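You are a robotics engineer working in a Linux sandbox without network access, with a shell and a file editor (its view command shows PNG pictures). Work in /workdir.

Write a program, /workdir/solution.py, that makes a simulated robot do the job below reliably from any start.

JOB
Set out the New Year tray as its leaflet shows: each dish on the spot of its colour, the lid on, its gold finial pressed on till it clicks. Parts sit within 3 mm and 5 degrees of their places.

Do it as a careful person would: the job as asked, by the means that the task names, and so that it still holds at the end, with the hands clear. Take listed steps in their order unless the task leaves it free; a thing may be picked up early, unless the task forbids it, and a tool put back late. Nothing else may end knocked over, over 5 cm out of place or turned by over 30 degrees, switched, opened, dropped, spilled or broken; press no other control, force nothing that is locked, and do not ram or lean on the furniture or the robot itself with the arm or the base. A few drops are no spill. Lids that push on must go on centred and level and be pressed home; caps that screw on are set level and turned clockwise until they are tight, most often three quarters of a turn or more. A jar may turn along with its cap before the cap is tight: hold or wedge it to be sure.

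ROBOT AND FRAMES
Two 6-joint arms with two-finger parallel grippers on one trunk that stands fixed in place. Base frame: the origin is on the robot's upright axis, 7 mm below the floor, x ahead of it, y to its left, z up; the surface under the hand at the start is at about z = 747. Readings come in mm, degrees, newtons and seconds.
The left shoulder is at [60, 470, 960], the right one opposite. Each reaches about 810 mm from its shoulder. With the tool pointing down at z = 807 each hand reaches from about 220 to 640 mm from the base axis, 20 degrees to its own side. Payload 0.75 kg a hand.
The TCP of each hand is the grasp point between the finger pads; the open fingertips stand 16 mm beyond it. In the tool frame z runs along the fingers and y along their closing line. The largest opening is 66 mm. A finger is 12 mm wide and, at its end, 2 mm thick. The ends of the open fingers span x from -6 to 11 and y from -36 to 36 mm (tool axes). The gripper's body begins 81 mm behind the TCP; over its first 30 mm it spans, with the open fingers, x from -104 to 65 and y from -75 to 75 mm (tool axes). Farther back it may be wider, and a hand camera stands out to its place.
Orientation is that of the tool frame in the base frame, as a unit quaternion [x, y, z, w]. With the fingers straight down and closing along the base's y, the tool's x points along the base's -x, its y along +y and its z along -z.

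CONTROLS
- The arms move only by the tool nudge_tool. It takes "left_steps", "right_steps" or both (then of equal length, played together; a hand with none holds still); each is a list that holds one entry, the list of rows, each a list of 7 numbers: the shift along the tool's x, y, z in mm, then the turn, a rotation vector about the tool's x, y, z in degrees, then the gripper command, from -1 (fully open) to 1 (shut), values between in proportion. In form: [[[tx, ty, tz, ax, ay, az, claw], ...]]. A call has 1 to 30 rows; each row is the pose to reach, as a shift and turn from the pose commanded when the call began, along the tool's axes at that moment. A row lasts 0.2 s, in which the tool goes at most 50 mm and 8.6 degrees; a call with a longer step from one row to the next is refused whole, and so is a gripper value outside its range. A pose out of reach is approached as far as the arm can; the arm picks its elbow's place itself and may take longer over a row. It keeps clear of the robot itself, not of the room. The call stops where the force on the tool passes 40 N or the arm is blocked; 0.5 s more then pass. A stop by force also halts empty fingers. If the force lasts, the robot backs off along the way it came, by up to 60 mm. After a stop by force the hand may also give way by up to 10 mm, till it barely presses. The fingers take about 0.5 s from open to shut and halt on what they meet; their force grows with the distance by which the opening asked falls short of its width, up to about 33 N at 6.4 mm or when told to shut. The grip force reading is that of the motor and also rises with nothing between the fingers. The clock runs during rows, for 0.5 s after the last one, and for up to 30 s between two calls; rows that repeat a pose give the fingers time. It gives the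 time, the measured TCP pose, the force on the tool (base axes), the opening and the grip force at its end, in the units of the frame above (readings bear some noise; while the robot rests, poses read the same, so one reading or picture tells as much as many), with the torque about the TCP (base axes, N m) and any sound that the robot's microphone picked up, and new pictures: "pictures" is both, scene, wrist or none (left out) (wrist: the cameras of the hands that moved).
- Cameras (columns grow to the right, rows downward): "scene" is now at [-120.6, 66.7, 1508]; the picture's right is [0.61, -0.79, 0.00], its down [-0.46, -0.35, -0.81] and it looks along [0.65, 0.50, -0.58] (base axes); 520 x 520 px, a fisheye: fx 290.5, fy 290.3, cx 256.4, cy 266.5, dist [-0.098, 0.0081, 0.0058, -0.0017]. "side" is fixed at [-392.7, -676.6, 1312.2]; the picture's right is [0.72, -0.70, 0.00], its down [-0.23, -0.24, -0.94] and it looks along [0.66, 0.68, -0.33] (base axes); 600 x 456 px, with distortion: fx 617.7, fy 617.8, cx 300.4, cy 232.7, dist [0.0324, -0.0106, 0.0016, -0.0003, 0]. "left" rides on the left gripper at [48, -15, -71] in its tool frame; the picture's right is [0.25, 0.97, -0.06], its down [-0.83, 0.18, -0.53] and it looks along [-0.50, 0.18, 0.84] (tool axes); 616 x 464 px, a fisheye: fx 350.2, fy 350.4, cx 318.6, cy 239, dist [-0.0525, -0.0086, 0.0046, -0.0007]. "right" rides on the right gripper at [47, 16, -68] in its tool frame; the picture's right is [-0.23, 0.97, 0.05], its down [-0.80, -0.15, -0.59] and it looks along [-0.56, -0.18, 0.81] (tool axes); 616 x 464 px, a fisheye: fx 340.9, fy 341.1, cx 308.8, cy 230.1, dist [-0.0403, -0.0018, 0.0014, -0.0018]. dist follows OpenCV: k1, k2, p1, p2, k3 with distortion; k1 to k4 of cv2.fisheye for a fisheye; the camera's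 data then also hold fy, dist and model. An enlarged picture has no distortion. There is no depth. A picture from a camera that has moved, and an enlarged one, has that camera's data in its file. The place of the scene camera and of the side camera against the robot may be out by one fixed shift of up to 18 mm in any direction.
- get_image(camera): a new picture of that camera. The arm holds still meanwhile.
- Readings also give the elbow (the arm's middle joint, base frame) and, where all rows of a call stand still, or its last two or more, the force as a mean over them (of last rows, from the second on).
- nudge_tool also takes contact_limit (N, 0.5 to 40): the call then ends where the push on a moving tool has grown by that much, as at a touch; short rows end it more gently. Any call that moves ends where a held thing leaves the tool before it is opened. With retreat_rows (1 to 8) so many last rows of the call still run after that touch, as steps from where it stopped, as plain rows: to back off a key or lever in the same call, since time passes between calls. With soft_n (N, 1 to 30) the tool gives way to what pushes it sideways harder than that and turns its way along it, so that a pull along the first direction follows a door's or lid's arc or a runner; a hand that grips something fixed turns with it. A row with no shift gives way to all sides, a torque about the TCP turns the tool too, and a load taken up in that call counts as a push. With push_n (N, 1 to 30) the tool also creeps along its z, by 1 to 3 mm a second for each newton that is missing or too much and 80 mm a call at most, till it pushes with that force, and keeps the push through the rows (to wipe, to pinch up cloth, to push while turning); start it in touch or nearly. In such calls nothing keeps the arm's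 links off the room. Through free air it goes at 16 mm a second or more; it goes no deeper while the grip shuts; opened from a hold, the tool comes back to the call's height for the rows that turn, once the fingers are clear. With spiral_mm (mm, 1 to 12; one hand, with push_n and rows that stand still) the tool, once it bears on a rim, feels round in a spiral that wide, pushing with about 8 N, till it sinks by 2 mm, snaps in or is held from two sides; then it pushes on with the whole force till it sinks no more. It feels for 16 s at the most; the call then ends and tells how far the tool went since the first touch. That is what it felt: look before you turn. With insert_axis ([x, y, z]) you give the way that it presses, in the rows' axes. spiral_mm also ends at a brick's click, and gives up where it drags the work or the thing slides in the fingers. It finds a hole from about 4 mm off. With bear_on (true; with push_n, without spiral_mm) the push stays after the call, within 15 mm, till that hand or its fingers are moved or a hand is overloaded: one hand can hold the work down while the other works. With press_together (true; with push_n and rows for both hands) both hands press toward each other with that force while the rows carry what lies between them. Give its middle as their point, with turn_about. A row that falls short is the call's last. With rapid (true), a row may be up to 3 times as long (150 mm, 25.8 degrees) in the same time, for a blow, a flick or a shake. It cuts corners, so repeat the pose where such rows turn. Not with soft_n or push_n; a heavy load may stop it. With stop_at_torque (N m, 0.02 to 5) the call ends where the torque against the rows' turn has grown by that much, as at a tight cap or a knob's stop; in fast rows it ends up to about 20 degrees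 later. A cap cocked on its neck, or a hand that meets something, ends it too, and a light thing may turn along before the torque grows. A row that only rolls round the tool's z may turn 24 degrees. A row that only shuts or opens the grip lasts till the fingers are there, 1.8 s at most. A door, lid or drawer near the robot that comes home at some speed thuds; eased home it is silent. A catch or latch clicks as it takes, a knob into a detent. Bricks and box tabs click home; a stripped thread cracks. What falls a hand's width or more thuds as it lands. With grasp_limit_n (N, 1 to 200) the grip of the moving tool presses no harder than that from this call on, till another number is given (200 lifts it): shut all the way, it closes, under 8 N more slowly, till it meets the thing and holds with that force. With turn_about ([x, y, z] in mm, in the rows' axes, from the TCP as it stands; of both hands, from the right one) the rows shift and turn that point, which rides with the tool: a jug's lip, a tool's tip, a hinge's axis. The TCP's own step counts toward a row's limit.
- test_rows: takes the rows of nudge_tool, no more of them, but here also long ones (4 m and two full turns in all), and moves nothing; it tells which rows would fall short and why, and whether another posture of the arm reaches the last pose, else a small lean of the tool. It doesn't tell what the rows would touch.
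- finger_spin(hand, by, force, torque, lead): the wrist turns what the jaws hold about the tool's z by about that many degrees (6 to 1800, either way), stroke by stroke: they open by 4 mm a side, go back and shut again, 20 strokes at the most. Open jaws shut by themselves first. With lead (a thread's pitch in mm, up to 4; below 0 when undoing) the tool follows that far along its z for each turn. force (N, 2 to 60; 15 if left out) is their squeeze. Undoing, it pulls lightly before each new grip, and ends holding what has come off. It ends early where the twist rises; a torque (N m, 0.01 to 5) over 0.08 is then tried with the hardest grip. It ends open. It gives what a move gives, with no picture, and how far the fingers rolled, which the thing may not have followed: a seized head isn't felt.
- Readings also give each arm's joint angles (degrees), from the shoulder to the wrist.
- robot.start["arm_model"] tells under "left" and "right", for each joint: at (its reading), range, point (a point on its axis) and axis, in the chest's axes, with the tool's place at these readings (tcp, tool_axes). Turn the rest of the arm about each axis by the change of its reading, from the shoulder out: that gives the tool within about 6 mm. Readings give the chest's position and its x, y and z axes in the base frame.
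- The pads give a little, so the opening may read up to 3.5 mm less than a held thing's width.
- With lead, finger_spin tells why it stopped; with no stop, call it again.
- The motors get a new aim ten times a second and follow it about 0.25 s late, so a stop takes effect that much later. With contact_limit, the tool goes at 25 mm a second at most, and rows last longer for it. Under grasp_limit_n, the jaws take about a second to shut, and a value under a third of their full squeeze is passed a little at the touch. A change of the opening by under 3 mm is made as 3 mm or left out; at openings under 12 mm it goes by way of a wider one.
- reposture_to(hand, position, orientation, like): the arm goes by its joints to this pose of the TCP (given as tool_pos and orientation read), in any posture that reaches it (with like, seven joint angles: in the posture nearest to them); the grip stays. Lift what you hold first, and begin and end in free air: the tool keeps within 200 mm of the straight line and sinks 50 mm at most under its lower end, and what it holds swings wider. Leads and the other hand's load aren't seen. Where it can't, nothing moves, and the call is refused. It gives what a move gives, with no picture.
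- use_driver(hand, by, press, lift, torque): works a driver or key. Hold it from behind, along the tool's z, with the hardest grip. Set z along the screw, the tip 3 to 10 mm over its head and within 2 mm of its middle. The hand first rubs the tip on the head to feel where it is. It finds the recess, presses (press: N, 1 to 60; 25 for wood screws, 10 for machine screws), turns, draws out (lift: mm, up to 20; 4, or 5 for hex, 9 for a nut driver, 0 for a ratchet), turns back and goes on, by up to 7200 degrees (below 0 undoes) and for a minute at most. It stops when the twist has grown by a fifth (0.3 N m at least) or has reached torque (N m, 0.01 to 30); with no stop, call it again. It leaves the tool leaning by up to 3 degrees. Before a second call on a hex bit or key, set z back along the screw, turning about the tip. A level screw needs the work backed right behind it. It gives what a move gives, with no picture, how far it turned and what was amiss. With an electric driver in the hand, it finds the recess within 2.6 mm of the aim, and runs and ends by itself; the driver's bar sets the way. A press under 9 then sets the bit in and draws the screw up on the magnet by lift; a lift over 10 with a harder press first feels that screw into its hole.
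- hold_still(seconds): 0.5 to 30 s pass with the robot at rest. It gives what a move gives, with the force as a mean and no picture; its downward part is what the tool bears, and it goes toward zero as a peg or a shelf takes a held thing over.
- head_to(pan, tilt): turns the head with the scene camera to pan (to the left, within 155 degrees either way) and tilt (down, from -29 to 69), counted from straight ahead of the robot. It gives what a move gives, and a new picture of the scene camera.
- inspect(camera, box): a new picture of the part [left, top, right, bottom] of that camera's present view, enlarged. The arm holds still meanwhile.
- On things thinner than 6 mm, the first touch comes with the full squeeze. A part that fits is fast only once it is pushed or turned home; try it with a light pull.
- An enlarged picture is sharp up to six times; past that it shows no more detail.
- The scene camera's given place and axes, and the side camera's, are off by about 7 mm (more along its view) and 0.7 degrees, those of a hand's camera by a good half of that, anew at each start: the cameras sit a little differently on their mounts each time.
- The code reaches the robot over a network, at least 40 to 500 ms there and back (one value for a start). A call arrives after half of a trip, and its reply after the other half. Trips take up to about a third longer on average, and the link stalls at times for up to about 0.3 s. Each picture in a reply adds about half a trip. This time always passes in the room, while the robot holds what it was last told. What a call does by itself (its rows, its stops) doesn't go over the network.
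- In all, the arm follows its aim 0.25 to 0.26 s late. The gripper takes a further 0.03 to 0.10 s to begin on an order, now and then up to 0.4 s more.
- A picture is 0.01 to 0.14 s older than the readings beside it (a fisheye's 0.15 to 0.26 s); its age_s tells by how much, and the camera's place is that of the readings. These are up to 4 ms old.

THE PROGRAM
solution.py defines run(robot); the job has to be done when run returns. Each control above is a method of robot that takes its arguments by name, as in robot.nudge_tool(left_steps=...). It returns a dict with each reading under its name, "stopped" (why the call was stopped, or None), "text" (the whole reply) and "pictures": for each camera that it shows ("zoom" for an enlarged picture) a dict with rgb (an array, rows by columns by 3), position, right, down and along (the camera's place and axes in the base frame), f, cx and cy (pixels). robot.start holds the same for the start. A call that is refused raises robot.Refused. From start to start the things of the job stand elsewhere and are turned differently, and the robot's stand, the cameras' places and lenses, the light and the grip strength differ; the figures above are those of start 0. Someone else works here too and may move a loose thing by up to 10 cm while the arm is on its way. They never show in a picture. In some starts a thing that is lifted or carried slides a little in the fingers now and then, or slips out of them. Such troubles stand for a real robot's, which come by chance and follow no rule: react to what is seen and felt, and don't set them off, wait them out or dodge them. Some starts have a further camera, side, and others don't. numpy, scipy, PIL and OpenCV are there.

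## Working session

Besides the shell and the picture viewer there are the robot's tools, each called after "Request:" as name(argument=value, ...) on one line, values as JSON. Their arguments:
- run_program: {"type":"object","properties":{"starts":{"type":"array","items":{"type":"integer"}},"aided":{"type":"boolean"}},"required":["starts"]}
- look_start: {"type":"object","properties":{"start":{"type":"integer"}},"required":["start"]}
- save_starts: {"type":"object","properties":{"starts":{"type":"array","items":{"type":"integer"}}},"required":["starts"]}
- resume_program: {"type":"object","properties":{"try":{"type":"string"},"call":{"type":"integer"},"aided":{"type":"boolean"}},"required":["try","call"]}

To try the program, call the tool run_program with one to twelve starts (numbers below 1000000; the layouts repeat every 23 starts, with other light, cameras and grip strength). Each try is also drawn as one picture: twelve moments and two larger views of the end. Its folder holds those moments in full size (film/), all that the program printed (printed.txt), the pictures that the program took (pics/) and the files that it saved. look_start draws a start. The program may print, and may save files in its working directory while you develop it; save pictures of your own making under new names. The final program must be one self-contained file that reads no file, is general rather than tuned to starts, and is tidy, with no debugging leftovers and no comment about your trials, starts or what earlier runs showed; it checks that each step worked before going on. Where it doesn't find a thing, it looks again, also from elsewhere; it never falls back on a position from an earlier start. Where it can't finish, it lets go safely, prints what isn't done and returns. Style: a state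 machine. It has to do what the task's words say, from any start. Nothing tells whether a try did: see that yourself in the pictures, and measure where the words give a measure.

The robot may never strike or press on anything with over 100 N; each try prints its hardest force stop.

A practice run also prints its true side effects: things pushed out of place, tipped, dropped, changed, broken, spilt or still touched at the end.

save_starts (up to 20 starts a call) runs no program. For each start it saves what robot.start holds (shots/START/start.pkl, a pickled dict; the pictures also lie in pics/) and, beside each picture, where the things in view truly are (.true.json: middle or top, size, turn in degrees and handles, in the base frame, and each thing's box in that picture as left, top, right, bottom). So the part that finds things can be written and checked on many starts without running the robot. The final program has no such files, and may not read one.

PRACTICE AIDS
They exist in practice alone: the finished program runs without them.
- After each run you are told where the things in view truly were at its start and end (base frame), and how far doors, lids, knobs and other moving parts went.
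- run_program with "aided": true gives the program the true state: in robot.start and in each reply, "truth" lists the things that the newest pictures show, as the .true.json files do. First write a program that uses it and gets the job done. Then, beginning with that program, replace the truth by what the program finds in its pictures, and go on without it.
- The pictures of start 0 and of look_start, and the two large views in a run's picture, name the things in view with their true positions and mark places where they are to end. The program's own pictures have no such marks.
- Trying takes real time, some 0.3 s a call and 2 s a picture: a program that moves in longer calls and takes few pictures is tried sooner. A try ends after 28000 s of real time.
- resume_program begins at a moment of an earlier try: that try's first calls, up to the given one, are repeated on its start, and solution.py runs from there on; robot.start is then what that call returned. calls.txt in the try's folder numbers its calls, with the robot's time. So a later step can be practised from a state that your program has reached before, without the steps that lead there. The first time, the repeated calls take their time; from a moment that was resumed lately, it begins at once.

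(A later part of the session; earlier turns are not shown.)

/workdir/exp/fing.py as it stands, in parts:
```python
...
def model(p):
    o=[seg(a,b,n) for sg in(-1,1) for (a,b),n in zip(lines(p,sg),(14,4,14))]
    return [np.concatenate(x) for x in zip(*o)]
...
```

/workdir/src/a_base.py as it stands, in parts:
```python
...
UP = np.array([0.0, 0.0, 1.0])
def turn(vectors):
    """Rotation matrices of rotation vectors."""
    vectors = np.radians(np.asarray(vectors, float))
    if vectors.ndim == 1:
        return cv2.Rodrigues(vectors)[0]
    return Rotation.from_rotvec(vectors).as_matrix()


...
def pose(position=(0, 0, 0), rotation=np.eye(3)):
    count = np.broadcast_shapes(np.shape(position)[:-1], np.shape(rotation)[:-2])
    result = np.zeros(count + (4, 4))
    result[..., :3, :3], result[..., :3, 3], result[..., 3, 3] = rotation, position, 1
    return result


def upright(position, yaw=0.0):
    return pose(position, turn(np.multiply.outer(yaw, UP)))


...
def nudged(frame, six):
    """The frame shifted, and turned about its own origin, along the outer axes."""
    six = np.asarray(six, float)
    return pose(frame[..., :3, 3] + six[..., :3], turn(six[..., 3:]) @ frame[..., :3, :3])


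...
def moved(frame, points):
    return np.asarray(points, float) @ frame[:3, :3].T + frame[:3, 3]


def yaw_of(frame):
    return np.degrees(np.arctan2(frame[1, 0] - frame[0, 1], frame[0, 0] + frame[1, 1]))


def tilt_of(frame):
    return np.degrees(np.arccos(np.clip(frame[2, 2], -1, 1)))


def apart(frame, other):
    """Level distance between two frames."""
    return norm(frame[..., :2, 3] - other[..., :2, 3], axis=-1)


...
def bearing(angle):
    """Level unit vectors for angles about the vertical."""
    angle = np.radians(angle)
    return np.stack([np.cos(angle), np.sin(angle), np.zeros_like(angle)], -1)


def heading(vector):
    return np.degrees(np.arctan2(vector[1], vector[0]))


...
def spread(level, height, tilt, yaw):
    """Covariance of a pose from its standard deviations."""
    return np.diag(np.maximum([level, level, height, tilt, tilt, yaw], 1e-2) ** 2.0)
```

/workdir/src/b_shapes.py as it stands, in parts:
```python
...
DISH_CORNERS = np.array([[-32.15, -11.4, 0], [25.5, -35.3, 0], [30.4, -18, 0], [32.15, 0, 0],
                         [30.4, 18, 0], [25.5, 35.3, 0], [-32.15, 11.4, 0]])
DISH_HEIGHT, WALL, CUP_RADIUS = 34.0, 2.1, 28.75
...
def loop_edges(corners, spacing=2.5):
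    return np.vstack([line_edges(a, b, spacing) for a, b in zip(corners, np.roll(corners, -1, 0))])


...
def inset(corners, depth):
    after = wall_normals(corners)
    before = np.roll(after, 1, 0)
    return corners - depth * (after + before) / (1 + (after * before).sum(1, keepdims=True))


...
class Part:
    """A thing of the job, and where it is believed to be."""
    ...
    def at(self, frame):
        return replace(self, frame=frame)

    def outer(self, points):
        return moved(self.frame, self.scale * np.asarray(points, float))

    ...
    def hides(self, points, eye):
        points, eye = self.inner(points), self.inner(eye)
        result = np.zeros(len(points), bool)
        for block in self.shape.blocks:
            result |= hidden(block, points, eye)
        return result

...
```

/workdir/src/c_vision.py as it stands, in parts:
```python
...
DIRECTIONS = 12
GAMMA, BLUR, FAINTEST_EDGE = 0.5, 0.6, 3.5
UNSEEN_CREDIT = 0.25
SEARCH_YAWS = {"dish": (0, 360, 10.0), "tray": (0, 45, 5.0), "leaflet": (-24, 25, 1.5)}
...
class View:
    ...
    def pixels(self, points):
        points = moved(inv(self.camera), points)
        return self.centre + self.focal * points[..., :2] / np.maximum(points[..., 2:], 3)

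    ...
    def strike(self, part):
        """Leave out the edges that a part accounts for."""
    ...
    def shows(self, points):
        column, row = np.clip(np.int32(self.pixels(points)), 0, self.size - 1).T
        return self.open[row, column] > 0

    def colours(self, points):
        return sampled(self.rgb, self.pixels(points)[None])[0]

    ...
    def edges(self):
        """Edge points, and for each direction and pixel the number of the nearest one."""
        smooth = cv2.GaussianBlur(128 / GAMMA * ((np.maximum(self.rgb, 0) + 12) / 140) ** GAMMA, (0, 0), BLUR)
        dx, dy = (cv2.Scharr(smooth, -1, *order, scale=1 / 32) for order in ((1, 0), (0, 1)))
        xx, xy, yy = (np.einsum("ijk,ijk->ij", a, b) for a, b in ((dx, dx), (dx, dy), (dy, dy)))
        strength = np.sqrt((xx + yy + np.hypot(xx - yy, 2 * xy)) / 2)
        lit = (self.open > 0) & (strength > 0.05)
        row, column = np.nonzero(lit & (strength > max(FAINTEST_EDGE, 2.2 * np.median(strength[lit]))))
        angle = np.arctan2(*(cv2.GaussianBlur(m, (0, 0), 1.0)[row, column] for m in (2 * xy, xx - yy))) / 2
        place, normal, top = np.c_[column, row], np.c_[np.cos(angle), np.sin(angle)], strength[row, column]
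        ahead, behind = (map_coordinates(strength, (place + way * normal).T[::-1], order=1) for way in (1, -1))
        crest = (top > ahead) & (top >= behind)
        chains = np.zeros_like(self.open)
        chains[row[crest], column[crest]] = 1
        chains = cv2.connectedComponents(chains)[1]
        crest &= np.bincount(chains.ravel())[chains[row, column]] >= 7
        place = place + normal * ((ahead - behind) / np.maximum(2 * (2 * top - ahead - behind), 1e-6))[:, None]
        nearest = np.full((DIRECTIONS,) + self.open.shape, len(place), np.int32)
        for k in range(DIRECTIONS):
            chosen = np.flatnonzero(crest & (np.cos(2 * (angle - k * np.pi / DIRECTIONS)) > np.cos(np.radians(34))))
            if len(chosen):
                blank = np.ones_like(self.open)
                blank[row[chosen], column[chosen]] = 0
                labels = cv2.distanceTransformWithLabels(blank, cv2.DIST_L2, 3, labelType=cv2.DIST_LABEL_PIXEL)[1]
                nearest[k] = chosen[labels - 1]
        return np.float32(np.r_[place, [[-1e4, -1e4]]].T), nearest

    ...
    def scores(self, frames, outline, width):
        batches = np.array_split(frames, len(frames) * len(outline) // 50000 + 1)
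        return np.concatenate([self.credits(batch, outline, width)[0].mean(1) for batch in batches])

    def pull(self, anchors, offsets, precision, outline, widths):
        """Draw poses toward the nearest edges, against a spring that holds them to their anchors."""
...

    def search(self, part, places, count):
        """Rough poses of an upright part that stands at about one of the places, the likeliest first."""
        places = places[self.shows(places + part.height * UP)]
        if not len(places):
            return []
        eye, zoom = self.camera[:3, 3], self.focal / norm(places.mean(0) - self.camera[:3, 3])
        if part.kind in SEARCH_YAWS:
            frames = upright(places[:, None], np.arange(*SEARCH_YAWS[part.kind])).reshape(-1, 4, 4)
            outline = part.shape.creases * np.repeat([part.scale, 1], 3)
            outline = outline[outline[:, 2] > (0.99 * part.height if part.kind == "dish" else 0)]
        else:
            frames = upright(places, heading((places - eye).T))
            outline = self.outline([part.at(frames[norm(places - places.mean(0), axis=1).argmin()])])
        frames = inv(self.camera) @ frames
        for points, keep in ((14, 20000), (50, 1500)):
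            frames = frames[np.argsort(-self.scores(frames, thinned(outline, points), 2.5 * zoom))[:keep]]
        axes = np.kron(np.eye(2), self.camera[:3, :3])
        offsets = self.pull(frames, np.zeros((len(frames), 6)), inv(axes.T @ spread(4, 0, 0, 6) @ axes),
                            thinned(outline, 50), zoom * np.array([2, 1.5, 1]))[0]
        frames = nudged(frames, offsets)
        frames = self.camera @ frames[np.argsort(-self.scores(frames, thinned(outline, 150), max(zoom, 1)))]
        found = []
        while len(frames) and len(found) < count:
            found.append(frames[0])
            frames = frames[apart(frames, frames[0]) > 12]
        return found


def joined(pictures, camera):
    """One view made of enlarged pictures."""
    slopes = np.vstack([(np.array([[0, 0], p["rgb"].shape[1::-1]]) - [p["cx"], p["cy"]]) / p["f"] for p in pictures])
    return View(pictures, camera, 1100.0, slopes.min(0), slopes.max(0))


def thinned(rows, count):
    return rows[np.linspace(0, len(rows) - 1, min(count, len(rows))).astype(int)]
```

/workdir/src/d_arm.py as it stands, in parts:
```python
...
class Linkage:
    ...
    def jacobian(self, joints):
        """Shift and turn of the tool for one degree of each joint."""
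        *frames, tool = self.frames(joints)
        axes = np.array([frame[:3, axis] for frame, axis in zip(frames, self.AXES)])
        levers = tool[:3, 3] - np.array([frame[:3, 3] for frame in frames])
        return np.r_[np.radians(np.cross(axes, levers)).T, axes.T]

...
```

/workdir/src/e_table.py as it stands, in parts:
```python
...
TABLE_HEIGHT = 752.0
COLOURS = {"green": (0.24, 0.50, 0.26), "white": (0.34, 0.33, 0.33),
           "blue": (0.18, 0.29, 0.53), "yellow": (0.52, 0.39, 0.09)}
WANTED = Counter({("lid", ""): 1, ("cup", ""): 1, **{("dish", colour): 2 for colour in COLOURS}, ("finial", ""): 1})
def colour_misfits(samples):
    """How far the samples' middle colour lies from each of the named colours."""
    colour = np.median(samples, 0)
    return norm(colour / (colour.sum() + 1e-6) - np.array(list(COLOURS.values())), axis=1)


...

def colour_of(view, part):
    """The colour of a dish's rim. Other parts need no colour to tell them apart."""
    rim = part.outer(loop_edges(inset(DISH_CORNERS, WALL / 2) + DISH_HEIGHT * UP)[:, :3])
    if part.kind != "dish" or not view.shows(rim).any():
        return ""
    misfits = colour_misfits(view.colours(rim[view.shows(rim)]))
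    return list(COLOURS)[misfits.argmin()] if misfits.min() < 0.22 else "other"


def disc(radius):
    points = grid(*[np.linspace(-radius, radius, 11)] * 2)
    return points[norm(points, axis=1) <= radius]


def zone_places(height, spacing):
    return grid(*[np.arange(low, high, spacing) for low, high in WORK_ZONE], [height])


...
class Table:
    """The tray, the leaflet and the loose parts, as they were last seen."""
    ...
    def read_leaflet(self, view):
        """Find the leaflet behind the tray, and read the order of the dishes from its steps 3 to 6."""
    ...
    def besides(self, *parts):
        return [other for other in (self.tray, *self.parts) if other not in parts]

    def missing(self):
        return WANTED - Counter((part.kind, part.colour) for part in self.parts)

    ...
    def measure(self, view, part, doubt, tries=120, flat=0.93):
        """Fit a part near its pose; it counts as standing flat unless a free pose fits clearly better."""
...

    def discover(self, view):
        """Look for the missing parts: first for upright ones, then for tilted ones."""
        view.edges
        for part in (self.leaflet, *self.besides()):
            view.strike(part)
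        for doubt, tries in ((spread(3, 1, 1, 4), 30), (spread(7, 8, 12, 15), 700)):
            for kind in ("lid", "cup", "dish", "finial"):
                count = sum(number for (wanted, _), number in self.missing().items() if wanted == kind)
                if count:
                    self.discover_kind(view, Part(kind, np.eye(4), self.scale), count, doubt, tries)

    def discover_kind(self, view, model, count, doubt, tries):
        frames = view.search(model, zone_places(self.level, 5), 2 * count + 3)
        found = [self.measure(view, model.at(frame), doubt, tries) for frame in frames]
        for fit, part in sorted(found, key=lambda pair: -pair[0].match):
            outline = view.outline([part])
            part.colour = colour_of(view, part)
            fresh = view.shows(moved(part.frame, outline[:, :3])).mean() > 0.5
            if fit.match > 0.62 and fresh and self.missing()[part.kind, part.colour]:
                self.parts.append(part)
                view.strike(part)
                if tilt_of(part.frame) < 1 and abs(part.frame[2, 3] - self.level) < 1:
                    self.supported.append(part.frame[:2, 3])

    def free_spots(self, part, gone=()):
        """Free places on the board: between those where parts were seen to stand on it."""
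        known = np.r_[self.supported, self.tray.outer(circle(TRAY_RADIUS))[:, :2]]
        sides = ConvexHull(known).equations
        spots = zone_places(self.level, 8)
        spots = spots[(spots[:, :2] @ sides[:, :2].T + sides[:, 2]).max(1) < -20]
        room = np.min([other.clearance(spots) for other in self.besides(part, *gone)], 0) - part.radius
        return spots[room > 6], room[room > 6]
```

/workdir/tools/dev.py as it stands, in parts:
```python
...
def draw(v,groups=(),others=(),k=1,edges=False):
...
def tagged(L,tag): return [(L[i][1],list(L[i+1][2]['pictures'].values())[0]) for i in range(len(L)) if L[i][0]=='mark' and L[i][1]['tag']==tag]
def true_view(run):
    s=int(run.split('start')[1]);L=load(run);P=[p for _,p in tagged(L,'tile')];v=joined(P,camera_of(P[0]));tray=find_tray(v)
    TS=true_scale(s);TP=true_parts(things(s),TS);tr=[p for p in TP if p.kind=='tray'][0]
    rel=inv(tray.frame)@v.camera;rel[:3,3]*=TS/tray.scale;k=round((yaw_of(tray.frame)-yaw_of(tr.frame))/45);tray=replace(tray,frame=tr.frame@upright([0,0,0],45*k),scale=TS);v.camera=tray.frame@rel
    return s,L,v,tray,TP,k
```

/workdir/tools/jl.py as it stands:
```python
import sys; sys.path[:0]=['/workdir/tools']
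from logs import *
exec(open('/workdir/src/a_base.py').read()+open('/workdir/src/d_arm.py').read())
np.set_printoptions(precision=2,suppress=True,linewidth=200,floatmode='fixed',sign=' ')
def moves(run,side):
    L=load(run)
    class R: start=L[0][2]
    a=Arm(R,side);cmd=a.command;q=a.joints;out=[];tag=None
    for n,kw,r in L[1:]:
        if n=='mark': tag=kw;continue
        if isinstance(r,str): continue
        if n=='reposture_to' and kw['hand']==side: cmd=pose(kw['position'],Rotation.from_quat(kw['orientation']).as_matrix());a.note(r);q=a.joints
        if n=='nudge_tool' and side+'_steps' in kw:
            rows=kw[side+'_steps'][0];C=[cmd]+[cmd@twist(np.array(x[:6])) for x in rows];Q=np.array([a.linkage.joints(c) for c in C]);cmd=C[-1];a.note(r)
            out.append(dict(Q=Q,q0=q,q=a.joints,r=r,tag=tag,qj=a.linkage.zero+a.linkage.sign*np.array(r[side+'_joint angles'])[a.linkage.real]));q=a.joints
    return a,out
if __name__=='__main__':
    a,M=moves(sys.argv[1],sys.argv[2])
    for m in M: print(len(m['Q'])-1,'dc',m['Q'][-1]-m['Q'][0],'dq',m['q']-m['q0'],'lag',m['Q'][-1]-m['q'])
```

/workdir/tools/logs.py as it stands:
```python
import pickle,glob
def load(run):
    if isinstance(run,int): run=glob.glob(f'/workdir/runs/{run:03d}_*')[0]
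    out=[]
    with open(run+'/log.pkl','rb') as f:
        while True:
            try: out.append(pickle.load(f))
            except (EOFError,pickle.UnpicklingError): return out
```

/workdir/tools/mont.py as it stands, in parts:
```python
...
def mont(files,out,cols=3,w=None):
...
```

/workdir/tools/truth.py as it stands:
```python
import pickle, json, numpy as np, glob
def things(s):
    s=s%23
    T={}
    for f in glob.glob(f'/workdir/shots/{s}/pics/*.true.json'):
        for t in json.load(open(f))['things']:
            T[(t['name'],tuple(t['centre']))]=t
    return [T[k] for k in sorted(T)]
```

```bash
cd /workdir && python - <<'E'
import re
s=open('src/c_vision.py').read()
s=s.replace("GAMMA, BLUR, FAINTEST_EDGE = 0.5, 0.6, 3.5","BLUR, FAINTEST_EDGE = 0.5, 6.0")
s=s.replace("cv2.GaussianBlur(128 / GAMMA * ((np.maximum(self.rgb, 0) + 12) / 140) ** GAMMA, (0, 0), BLUR)","cv2.GaussianBlur(self.rgb, (0, 0), BLUR)")
open('src/c_vision.py','w').write(s)
s=open('src/e_table.py').read()
a=s.index('def colour_of');b=s.index('def disc')
s=s[:a]+'''def colour_of(view, part):
    """The colour of a dish's inner walls. Other parts need no colour to tell them apart."""
    if part.kind != "dish":
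        return ""
    walls = part.outer(np.vstack([loop_edges(inset(DISH_CORNERS, WALL) + z * UP)[:, :3] for z in (24, 27, 30)]))
    walls = walls[view.shows(walls) & ~part.hides(walls, view.camera[:3, 3])]
    if not len(walls):
        return "unseen"
    misfits = colour_misfits(view.colours(walls))
    return list(COLOURS)[misfits.argmin()] if misfits.min() < 0.16 else "other"


'''+s[b:]
s=s.replace('''{"green": (0.24, 0.50, 0.26), "white": (0.34, 0.33, 0.33),
           "blue": (0.18, 0.29, 0.53), "yellow": (0.52, 0.39, 0.09)}''','''{"green": (0.26, 0.51, 0.23), "white": (0.36, 0.33, 0.31),
           "blue": (0.18, 0.30, 0.52), "yellow": (0.54, 0.40, 0.06)}''')
open('src/e_table.py','w').write(s)
E
python /tmp/t3.py
```

```text
100 True gwby [211. -13.   2.] [-1.  1. -6.] 0.86 {('dish', 'white'): 1} 6.3s
    l 0.91/3 c 0.79/2 b 0.93/3 w 0.86/2 y 0.84/1 g 0.79/2 b 0.75/2 y 0.86/3 g 0.79/2 f 0.86/4 | false 0.66
102 True gwby [174.  26.   1.] [-1.  1. -4.] 0.84 {} 4.8s
    l 0.92/0 c 0.75/1 y 0.92/1 g 0.82/1 b 0.75/0 w 0.88/1 g 0.69/0 w 0.76/2 y 0.93/0 b 0.77/0 f 0.87/1 | false 0.56
104 True gwby [204. -11.   3.] [-1.  0. -4.] 0.87 {} 4.9s
    l 0.90/2 c 0.80/2 y 0.84/3 y 0.82/2 g 0.81/2 b 0.78/1 g 0.85/3 w 0.84/1 b 0.87/3 w 0.87/1 f 0.84/1 | false 0.61
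107 True gwby [207. -17.   2.] [-1.  0.  4.] 0.84 {} 4.8s
    l 0.91/3 c 0.80/3 y 0.92/3 w 0.86/2 y 0.85/2 b 0.78/2 b 0.76/3 w 0.89/2 g 0.76/2 g 0.71/0 f 0.81/1 | false 0.60
109 True gwby [161. -85.   2.] [-0.  1.  3.] 0.87 {('dish', 'green'): 1} 5.7s
    l 0.91/1 c 0.80/1 b 0.88/0 w 0.92/0 y 0.85/1 b 0.84/0 y 0.96/1 g 0.81/1 w 0.91/1 f 0.90/1 | false 0.69
110 True gwby [170.   8.   3.] [-1.  1. -7.] 0.85 {} 4.7s
    l 0.90/2 c 0.83/2 w 0.95/2 y 0.94/1 g 0.85/2 b 0.78/1 b 0.80/2 y 0.92/2 w 0.94/1 g 0.68/1 f 0.95/0 | false 0.58
113 True gwby [193.  34.   2.] [ -1.   1. -14.] 0.87 {} 4.7s
    l 0.91/2 c 0.83/1 w 0.89/1 w 0.95/2 b 0.85/2 y 0.84/2 y 0.74/2 b 0.82/1 g 0.70/1 g 0.66/1 f 0.96/1 | false 0.64
118 True gwby [179.  35.   1.] [-1.  0. 13.] 0.83 {} 4.6s
    l 0.88/1 c 0.77/1 w 0.91/2 y 0.81/3 g 0.77/2 b 0.76/1 b 0.76/2 g 0.73/1 y 0.81/2 w 0.88/3 f 0.95/1 | false 0.59
```

```bash
cd /workdir && cat > /tmp/t4.py <<'E'
exec(open('/workdir/tools/dev.py').read())
_m=Table.measure;LOG=[]
def m(self,*a,**k): r=_m(self,*a,**k);LOG.append(r);return r
Table.measure=m
ims=[]
for run in ('runs/012_start100','runs/012_start109'):
    s,L,v,tray,TP,k=true_view(run);LOG.clear()
    T=Table(v,tray);lv=joined([tagged(L,'leaflet')[0][1]],v.camera);T.read_leaflet(lv);T.discover(v)
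    t=[t for t in things(s) if t.get('tilt',0)>5 and 'dish' in t['name']][0];print(t)
    for f,p in LOG:
        if norm(p.outer(17*UP)-t['centre'])<40: print(p,'%.2f'%f.match,f.points,p.outer(17*UP),yaw_of(p.frame),tilt_of(p.frame))
    best=max([(f,p) for f,p in LOG if norm(p.outer(17*UP)-t['centre'])<40 and p.kind=='dish'],key=lambda x:x[0].match,default=None)
    im=draw(v,[[best[1]]] if best else [],k=3,edges=True);u=np.int32(v.pixels(np.array(t['centre']))*3)
    ims.append(im[max(u[1]-270,0):u[1]+270,max(u[0]-300,0):u[0]+300])
mont(ims,'/tmp/a.png',2)
E
python /tmp/t4.py
```

```text
{'name': 'roast peanut dish', 'centre': [692.0, -195.0, 758.0], 'size': [64.0, 71.0, 34.0], 'yaw': -153.0, 'tilt': 16, 'foot_top_z': [729.0, 786.0]}
{'name': 'peanut roll dish', 'centre': [331.0, -157.0, 774.0], 'size': [65.0, 71.0, 34.0], 'yaw': -100.0, 'tilt': 20, 'foot_top_z': [745.0, 804.0], 'box': [-14, -21, 63, 70]}
```

View /tmp/a.png

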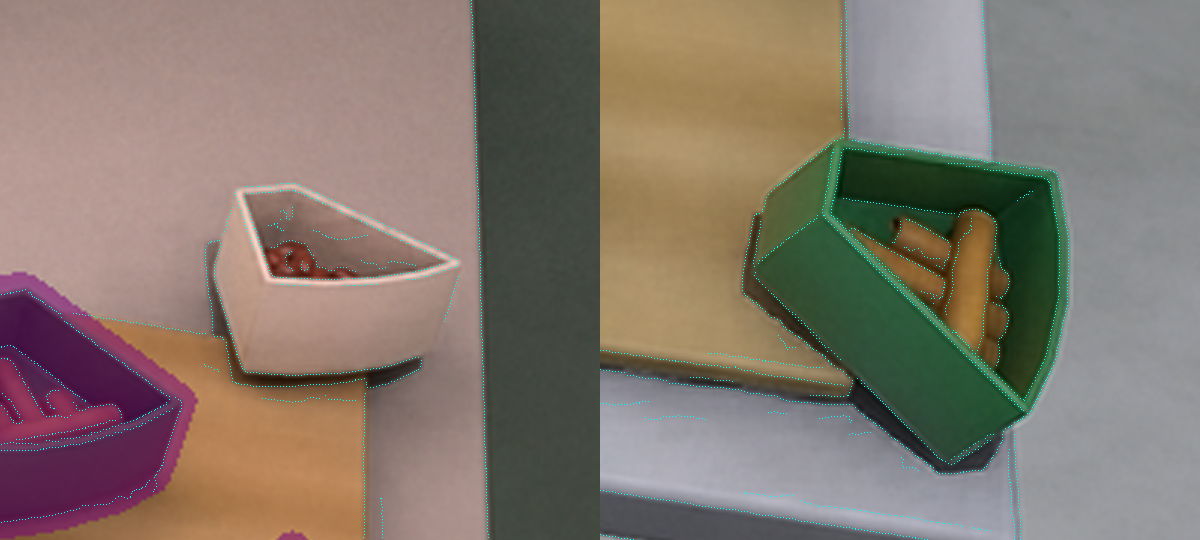

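```bash
cd /workdir && python - <<'E'
s=open('src/c_vision.py').read()
a=s.index('    def search');b=s.index('def joined')
s=s[:a]+'''    def search(self, part, places, count, lean=0.0):
        """Rough poses of a part that stands at about one of the places, the likeliest first."""
        places = places[self.shows(places + part.height * UP)]
        if not len(places):
            return []
        eye, zoom = self.camera[:3, 3], self.focal / norm(places.mean(0) - self.camera[:3, 3])
        if part.kind in SEARCH_YAWS:
            frames = upright(places[:, None], np.arange(*SEARCH_YAWS[part.kind])).reshape(-1, 4, 4)
            outline = part.shape.creases * np.repeat([part.scale, 1], 3)
            outline = outline[outline[:, 2] > (0.99 * part.height if part.kind == "dish" else 0)]
        else:
            frames = upright(places, heading((places - eye).T))
            outline = self.outline([part.at(frames[norm(places - places.mean(0), axis=1).argmin()])])
        leans = turn(lean * bearing(np.random.default_rng(0).uniform(0, 360, len(frames))))
        frames = inv(self.camera) @ frames @ pose(rotation=leans)
        for points, keep in ((14, 20000), (50, 1500)):
            frames = frames[np.argsort(-self.scores(frames, thinned(outline, points), 2.5 * zoom))[:keep]]
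        axes = np.kron(np.eye(2), self.camera[:3, :3])
        offsets = self.pull(frames, np.zeros((len(frames), 6)), inv(axes.T @ spread(4, lean / 2, lean / 2, 6) @ axes),
                            thinned(outline, 50), zoom * np.array([2.5, 2, 1.5, 1.2, 1]))[0]
        frames = nudged(frames, offsets)
        frames = self.camera @ frames[np.argsort(-self.scores(frames, thinned(outline, 150), max(zoom, 1)))]
        found = []
        while len(frames) and len(found) < count:
            found.append(frames[0])
            frames = frames[apart(frames, frames[0]) > 12]
        return found


'''+s[b:]
open('src/c_vision.py','w').write(s)
s=open('src/e_table.py').read()
a=s.index('    def discover(');b=s.index('    def free_spots')
s=s[:a]+'''    def discover(self, view):
        """Look for the missing parts, upright or tilted; the plainest are taken first."""
        view.edges
        for part in (self.leaflet, *self.besides()):
            view.strike(part)
        for least, leans in ((0.74, [0]), (0.6, [0, 16])):
            for kind in ("lid", "cup", "dish", "finial"):
                count = sum(number for (wanted, _), number in self.missing().items() if wanted == kind)
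                if count:
                    self.discover_kind(view, Part(kind, np.eye(4), self.scale), count, leans, least)

    def discover_kind(self, view, model, count, leans, least):
        found = [self.measure(view, model.at(frame), spread(3, 1, 1, 4) + lean * spread(1.5, 2, 2, 2), 30 + 20 * lean)
                 for lean in leans for frame in view.search(model, zone_places(self.level, 5), 2 * count + 3, lean)]
        for fit, part in sorted(found, key=lambda pair: -pair[0].match):
            outline = view.outline([part])
            part.colour = colour_of(view, part)
            fresh = view.shows(moved(part.frame, outline[:, :3])).mean() > 0.5
            if fit.match > least and fresh and self.missing()[part.kind, part.colour]:
                self.parts.append(part)
                view.strike(part)
                if tilt_of(part.frame) < 1 and abs(part.frame[2, 3] - self.level) < 1:
                    self.supported.append(part.frame[:2, 3])

'''+s[b:]
open('src/e_table.py','w').write(s)
E
python /tmp/t3.py
```

```text
100 True gwby [211. -13.   2.] [-1.  1. -6.] 0.86 {} 7.1s
    l 0.91/3 c 0.78/2 b 0.93/3 w 0.86/2 y 0.87/3 y 0.84/1 g 0.79/2 b 0.75/2 g 0.79/2 f 0.88/4 w 0.78/13 T16 | false 0.69
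102 True gwby [174.  26.   1.] [-1.  1. -4.] 0.84 {} 7.1s
    l 0.92/0 c 0.76/1 y 0.93/0 w 0.88/1 y 0.92/1 g 0.82/1 b 0.75/0 w 0.76/2 b 0.77/0 f 0.87/1 g 0.75/15 T2 | false 0.75
104 True gwby [204. -11.   3.] [-1.  0. -4.] 0.87 {} 4.8s
    l 0.90/2 c 0.80/2 w 0.87/1 y 0.84/3 w 0.84/1 g 0.85/3 g 0.81/2 y 0.82/2 b 0.78/1 b 0.87/3 f 0.85/1 | false 0.62
107 True gwby [207. -17.   2.] [-1.  0.  4.] 0.84 {} 6.7s
    l 0.91/3 c 0.80/3 y 0.92/3 w 0.86/2 w 0.89/2 y 0.85/2 b 0.78/2 b 0.76/3 g 0.76/2 f 0.81/1 g 0.71/0 | false 0.62
109 True gwby [161. -85.   2.] [-0.  1.  3.] 0.87 {} 6.6s
    l 0.91/1 c 0.80/1 w 0.92/0 y 0.96/1 w 0.91/1 b 0.88/0 b 0.84/0 y 0.85/1 g 0.81/1 f 0.90/1 g 0.89/3 T20 | false 0.86
110 True gwby [170.   8.   3.] [-1.  1. -7.] 0.85 {} 6.3s
    l 0.90/2 c 0.82/2 y 0.94/1 w 0.95/2 w 0.94/1 y 0.92/2 g 0.85/2 b 0.80/2 b 0.78/1 f 0.95/0 g 0.76/23 T3 | false 0.76
113 True gwby [193.  34.   2.] [ -1.   1. -14.] 0.87 {} 6.6s
    l 0.91/2 c 0.83/1 w 0.95/2 w 0.89/1 b 0.85/2 b 0.82/1 y 0.84/2 f 0.96/1 y 0.74/2 g 0.70/1 g 0.70/13 T2 | false 0.70
118 True gwby [179.  35.   1.] [-1.  0. 13.] 0.83 {} 6.2s
    l 0.88/1 c 0.77/1 w 0.91/2 y 0.80/3 y 0.81/2 g 0.76/2 b 0.76/2 b 0.75/1 w 0.88/3 f 0.96/1 g 0.73/1 | false 0.63
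```

```bash
cd /workdir && sed -i 's/cmd@twist(np.array(x\[:6\]))/cmd@pose(x[:3],turn(x[3:6]))/' tools/jl.py && cat exp/phys2.py | tail -12 && cat > /tmp/t5.py <<'E'
import sys;sys.argv=['x'];__name__='x'
exec(open('/workdir/tools/jl.py').read())
L=load('runs/010_start0');print([k for k in [r for n,kw,r in L if n=='get_image'][0]])
a,M=moves('runs/010_start0','left')
for m in M[-24:]:
    J=a.linkage.jacobian(m['q']);F=np.array(m['r']['left_force']);tau=np.degrees(J[:3].T@F)/1000+J[3:].T@np.array(m['r']['left_moment'])
    print(len(m['Q'])-1,'lag',(m['Q'][-1]-m['q'])[[0,1,2,4]],'tau',tau[[0,1,2,4]],'F',F,'z',m['r']['left_tool_pos'],m['r'].get('heard'))
print([k for k in m['r']])
E
python /tmp/t5.py; python -c "
import sys;sys.path[:0]=['tools']
from truth import *
o=[]
for s in range(23):
    T=things(s);b=[t for t in T if 'board' in t['name']][0];t=[t for t in T if t['name']=='new year tray'][0];o.append([*b['centre'][:2],b['yaw'],*(np.array(b['centre'])-t['centre'])[:2],*b['size']])
print(np.min(o,0),np.max(o,0))"
```

```text
def run(robot):
    global PICS
    L,R=Arm(robot,'left'),Arm(robot,'right');PICS=dict(robot.start['pictures'])
    L.deviation.at=lambda q:np.array([0,1,2,-3.3,.5,.7])
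    for a in(L,R):
        a.regain_command(); a.park=np.array([0,0,70,0,110.,0]); a.follow(a.swing(a.park))
    PICS['scene']=robot.head_to(pan=25,tilt=45)['pictures']['scene']
    W=upright([467,334,Z],-75);slot=lambda k:W@upright([0,0,8*S],45*k)@pose([66.35*S,0,0])
    carry(robot,L,'window lid',upright([409,628,Z],0),pinch([0,0],0,11.5,57)@pose([1.5,0,0]),upright([467,334,Z+8*S],0),30,30,lift=70)
    carry(robot,L,'finial',upright([299,355,Z],0),pinch([0,0],0,13,29),upright([467,334,Z+(8+57)*S],0),50,None,lift=100)
    a=L;print(a.play([a.command]*10,push_n=20,spiral_mm=4));st(a,'pressed');robot.mark('pressed');robot.get_image(camera='left');print([t for t in robot.truth if 'lid' in t['name']]);zoom(robot,'side',a.tool[:3,3]-30*UP,50)
    a.set_opening(50);goto(a,raised(a.tool,80),10,1);robot.get_image(camera='left');zoom(robot,'side',a.tool[:3,3]-100*UP,50)
['stopped', 'text', 'taken', 'truth', 'pictures']
2 lag [-0.26 -0.06 -0.10  0.20] tau [ 0.13 -0.09 -0.31 -0.10] F [ 0.90  0.00  0.10] z [302.5, 354.9, 810.4] None
7 lag [-0.15 -0.08  0.19 -0.23] tau [-0.26 -0.17 -0.09  0.08] F [-0.40 -1.00  1.00] z [304.7, 353.5, 791.2] None
3 lag [-0.21 -0.18  0.17 -0.21] tau [ 0.27 -1.34 -0.51  0.21] F [-0.20  1.20  5.50] z [304.4, 353.8, 790.7] None
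3 lag [-0.21 -0.18  0.17 -0.21] tau [ 0.13 -1.19 -0.71 -0.02] F [ 0.20  0.40  4.20] z [304.4, 353.8, 790.7] None
2 lag [-0.15 -1.19  0.15  0.12] tau [ 0.29  0.39 -0.21 -0.31] F [ 1.60  0.50 -2.50] z [303.2, 354.7, 796.0] None
3 lag [-0.15 -1.19  0.15  0.12] tau [ 0.03  0.18 -0.71 -0.53] F [ 2.10 -0.80 -2.30] z [303.2, 354.7, 796.0] None
2 lag [-0.17 -1.17 -0.45 -0.14] tau [-0.02  0.38  0.15 -0.07] F [ 0.20 -0.10 -1.60] z [305.9, 353.2, 802.4] None
3 lag [-0.17 -1.17 -0.45 -0.14] tau [ 0.10  0.39  0.31  0.05] F [ 0.00  0.40 -1.30] z [305.9, 353.2, 802.4] None
5 lag [-0.10 -1.29  0.10  0.29] tau [-0.26 -0.00 -0.73 -0.50] F [ 1.40 -1.70 -1.40] z [304.2, 354.0, 810.4] None
3 lag [-0.10 -1.29  0.10  0.29] tau [-0.21  0.15 -0.51 -0.44] F [ 1.20 -1.30 -1.80] z [304.2, 354.0, 810.4] None
7 lag [ 0.29 -1.15 -0.89  0.49] tau [-0.12  0.63  0.68  0.05] F [-0.80  0.10 -2.30] z [304.8, 353.7, 830.9] None
3 lag [ 0.29 -1.15 -0.89  0.49] tau [-0.19  0.82  0.75  0.03] F [-0.70 -0.20 -3.00] z [304.8, 353.7, 830.9] None
9 lag [ 0.01 -0.89 -0.93  0.35] tau [ 0.09  0.56  0.48 -0.07] F [ 0.20  0.30 -2.30] z [303.6, 354.0, 891.4] None
8 lag [ 0.19  0.09 -1.42  0.40] tau [ 0.33  0.19  0.95  0.55] F [-2.70  1.70 -0.60] z [469.0, 333.0, 958.0] None
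7 lag [ 0.18 -0.34  0.06 -0.13] tau [-0.26 -0.32 -0.21  0.05] F [-0.10 -0.70  0.90] z [471.4, 333.0, 878.9] None
2 lag [ 0.09 -1.82  0.01  0.10] tau [-0.01  0.37 -0.75 -0.69] F [ 3.20 -1.10 -1.50] z [470.1, 334.4, 878.7] None
2 lag [ 0.00 -0.29 -0.98  0.28] tau [-0.43  0.44  1.32  0.66] F [-3.90  0.30 -0.50] z [472.3, 333.5, 878.2] None
2 lag [-0.21 -1.74  0.06 -0.04] tau [-0.01  0.16 -0.43 -0.40] F [ 1.70 -0.60 -0.80] z [471.4, 334.8, 878.1] None
2 lag [-0.19 -0.34 -0.80 -0.02] tau [-0.03  0.59  1.35  0.65] F [-3.40  1.10 -0.80] z [472.6, 334.4, 878.0] None
2 lag [-0.11 -1.79  0.01 -0.18] tau [ 0.04 -0.02 -1.11 -0.70] F [ 3.80 -1.20 -0.50] z [472.2, 333.7, 876.9] None
10 lag [-0.13 -0.55  0.42 -0.46] tau [-0.05 -0.51 -0.21  0.13] F [-0.20 -0.10  1.40] z [473.0, 333.3, 857.3] None
10 lag [ 0.55 -0.83 -1.61  2.66] tau [ 1.49 -3.80 -2.93 -0.37] F [ 3.70  2.40  8.30] z [470.0, 330.9, 846.1] None
3 lag [ 1.59 -1.00 -1.99  2.69] tau [-0.14 -0.09  0.02 -0.02] F [-0.50 -0.20  0.10] z [464.5, 323.4, 843.1] None
11 lag [ 1.62 -1.89 -3.59  2.91] tau [ 0.35  0.53  0.21 -0.13] F [ 0.70  0.70 -1.40] z [459.6, 324.3, 908.5] None
['stopped', 'text', 'time_s', 'left_tool_pos', 'left_orientation', 'left_force', 'left_moment', 'left_finger_gap', 'left_gripper_force', 'left_joint angles', 'left_elbow', 'right_tool_pos', 'right_orientation', 'right_force', 'right_moment', 'right_finger_gap', 'right_gripper_force', 'right_joint angles', 'right_elbow', "left joints allow a turn about the tool's z of", 'chest position', 'chest axes', 'head pan, tilt', 'truth', 'pictures']
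[418. 132. -97. -32. -46. 760. 340.  12.] [547. 333. -84.  44.   8. 760. 340.  12.]
```

```bash
cd /workdir && cat exp/phys3.py; sed -i 's/010_start0/011_start0/g' /tmp/t5.py && sed -i 's/^L=load.*$//' /tmp/t5.py && python /tmp/t5.py | cut -c1-170 | head -24; python -c "
import sys;sys.path[:0]=['tools']
from logs import *
L=load('runs/010_start0');r=[r for n,kw,r in L if n=='get_image'][0];print(r['text'],r['taken'],{k:v for k,v in r['pictures']['left'].items() if k!='rgb'})
print([k for k in [r for n,kw,r in L if n=='head_to'][0]])"
```

```text
def st(a,tag): print(tag,'read',a.reading[:3,3],'gap',a.gap,'F',a.force,'t',a.reply['time_s'])
def run(robot):
    a=Arm(robot,'left');a.opening=0
    for k in range(12):
        a.play([raised(a.command,-2),raised(a.command,-4),raised(a.command,-4),raised(a.command,-4)],pictures='wrist');st(a,k)
        print([(t['centre'],t['foot_top_z']) for t in robot.truth if 'lid' in t['name']])
        if a.force[2]>30:break
4 lag [-0.05  0.36  0.24 -0.57] tau [ 1.41 -6.09 -3.32  0.39] F [  0.80   3.10  14.70] z [470.3, 331.1, 845.6] None
4 lag [-0.00  0.79  0.41 -0.96] tau [ 1.32 -7.90 -3.74  0.82] F [-1.30  3.70 19.40] z [470.9, 330.8, 845.6] None
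4 lag [ 0.03  1.18  0.44 -1.02] tau [ 1.58 -9.90 -4.25  1.31] F [-3.10  4.90 24.70] z [471.6, 330.3, 844.7] snap
4 lag [ 0.03  1.59  0.63 -1.46] tau [  0.62 -11.46  -4.83   1.52] F [-4.90  3.20 28.60] z [472.1, 329.9, 844.6] None
4 lag [ 0.10  1.99  0.82 -1.70] tau [  0.90 -14.32  -5.67   2.05] F [-7.40  4.60 35.80] z [473.2, 329.0, 844.5] None
['stopped', 'text', 'time_s', 'left_tool_pos', 'left_orientation', 'left_force', 'left_mean force', 'left_moment', 'left_finger_gap', 'left_gripper_force', 'left_joint an
taken  {'position': array([361.4, 609.3, 911.5]), 'right': array([-0.2403,  0.9643,  0.1116]), 'down': array([0.8279, 0.1435, 0.5421]), 'along': array([ 0.5068,  0.2227, -0.8329]), 'f': 350.2, 'cx': 318.6, 'cy': 239.0, 'fy': 350.4, 'dist': array([-0.0525, -0.0086,  0.0046, -0.0007]), 'model': 'fisheye', 'age_s': 0.172}
['stopped', 'text', 'time_s', 'left_tool_pos', 'left_orientation', 'left_force', 'left_moment', 'left_finger_gap', 'left_gripper_force', 'left_joint angles', 'left_elbow', 'right_tool_pos', 'right_orientation', 'right_force', 'right_moment', 'right_finger_gap', 'right_gripper_force', 'right_joint angles', 'right_elbow', 'chest position', 'chest axes', 'head pan, tilt', 'truth', 'pictures']
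```

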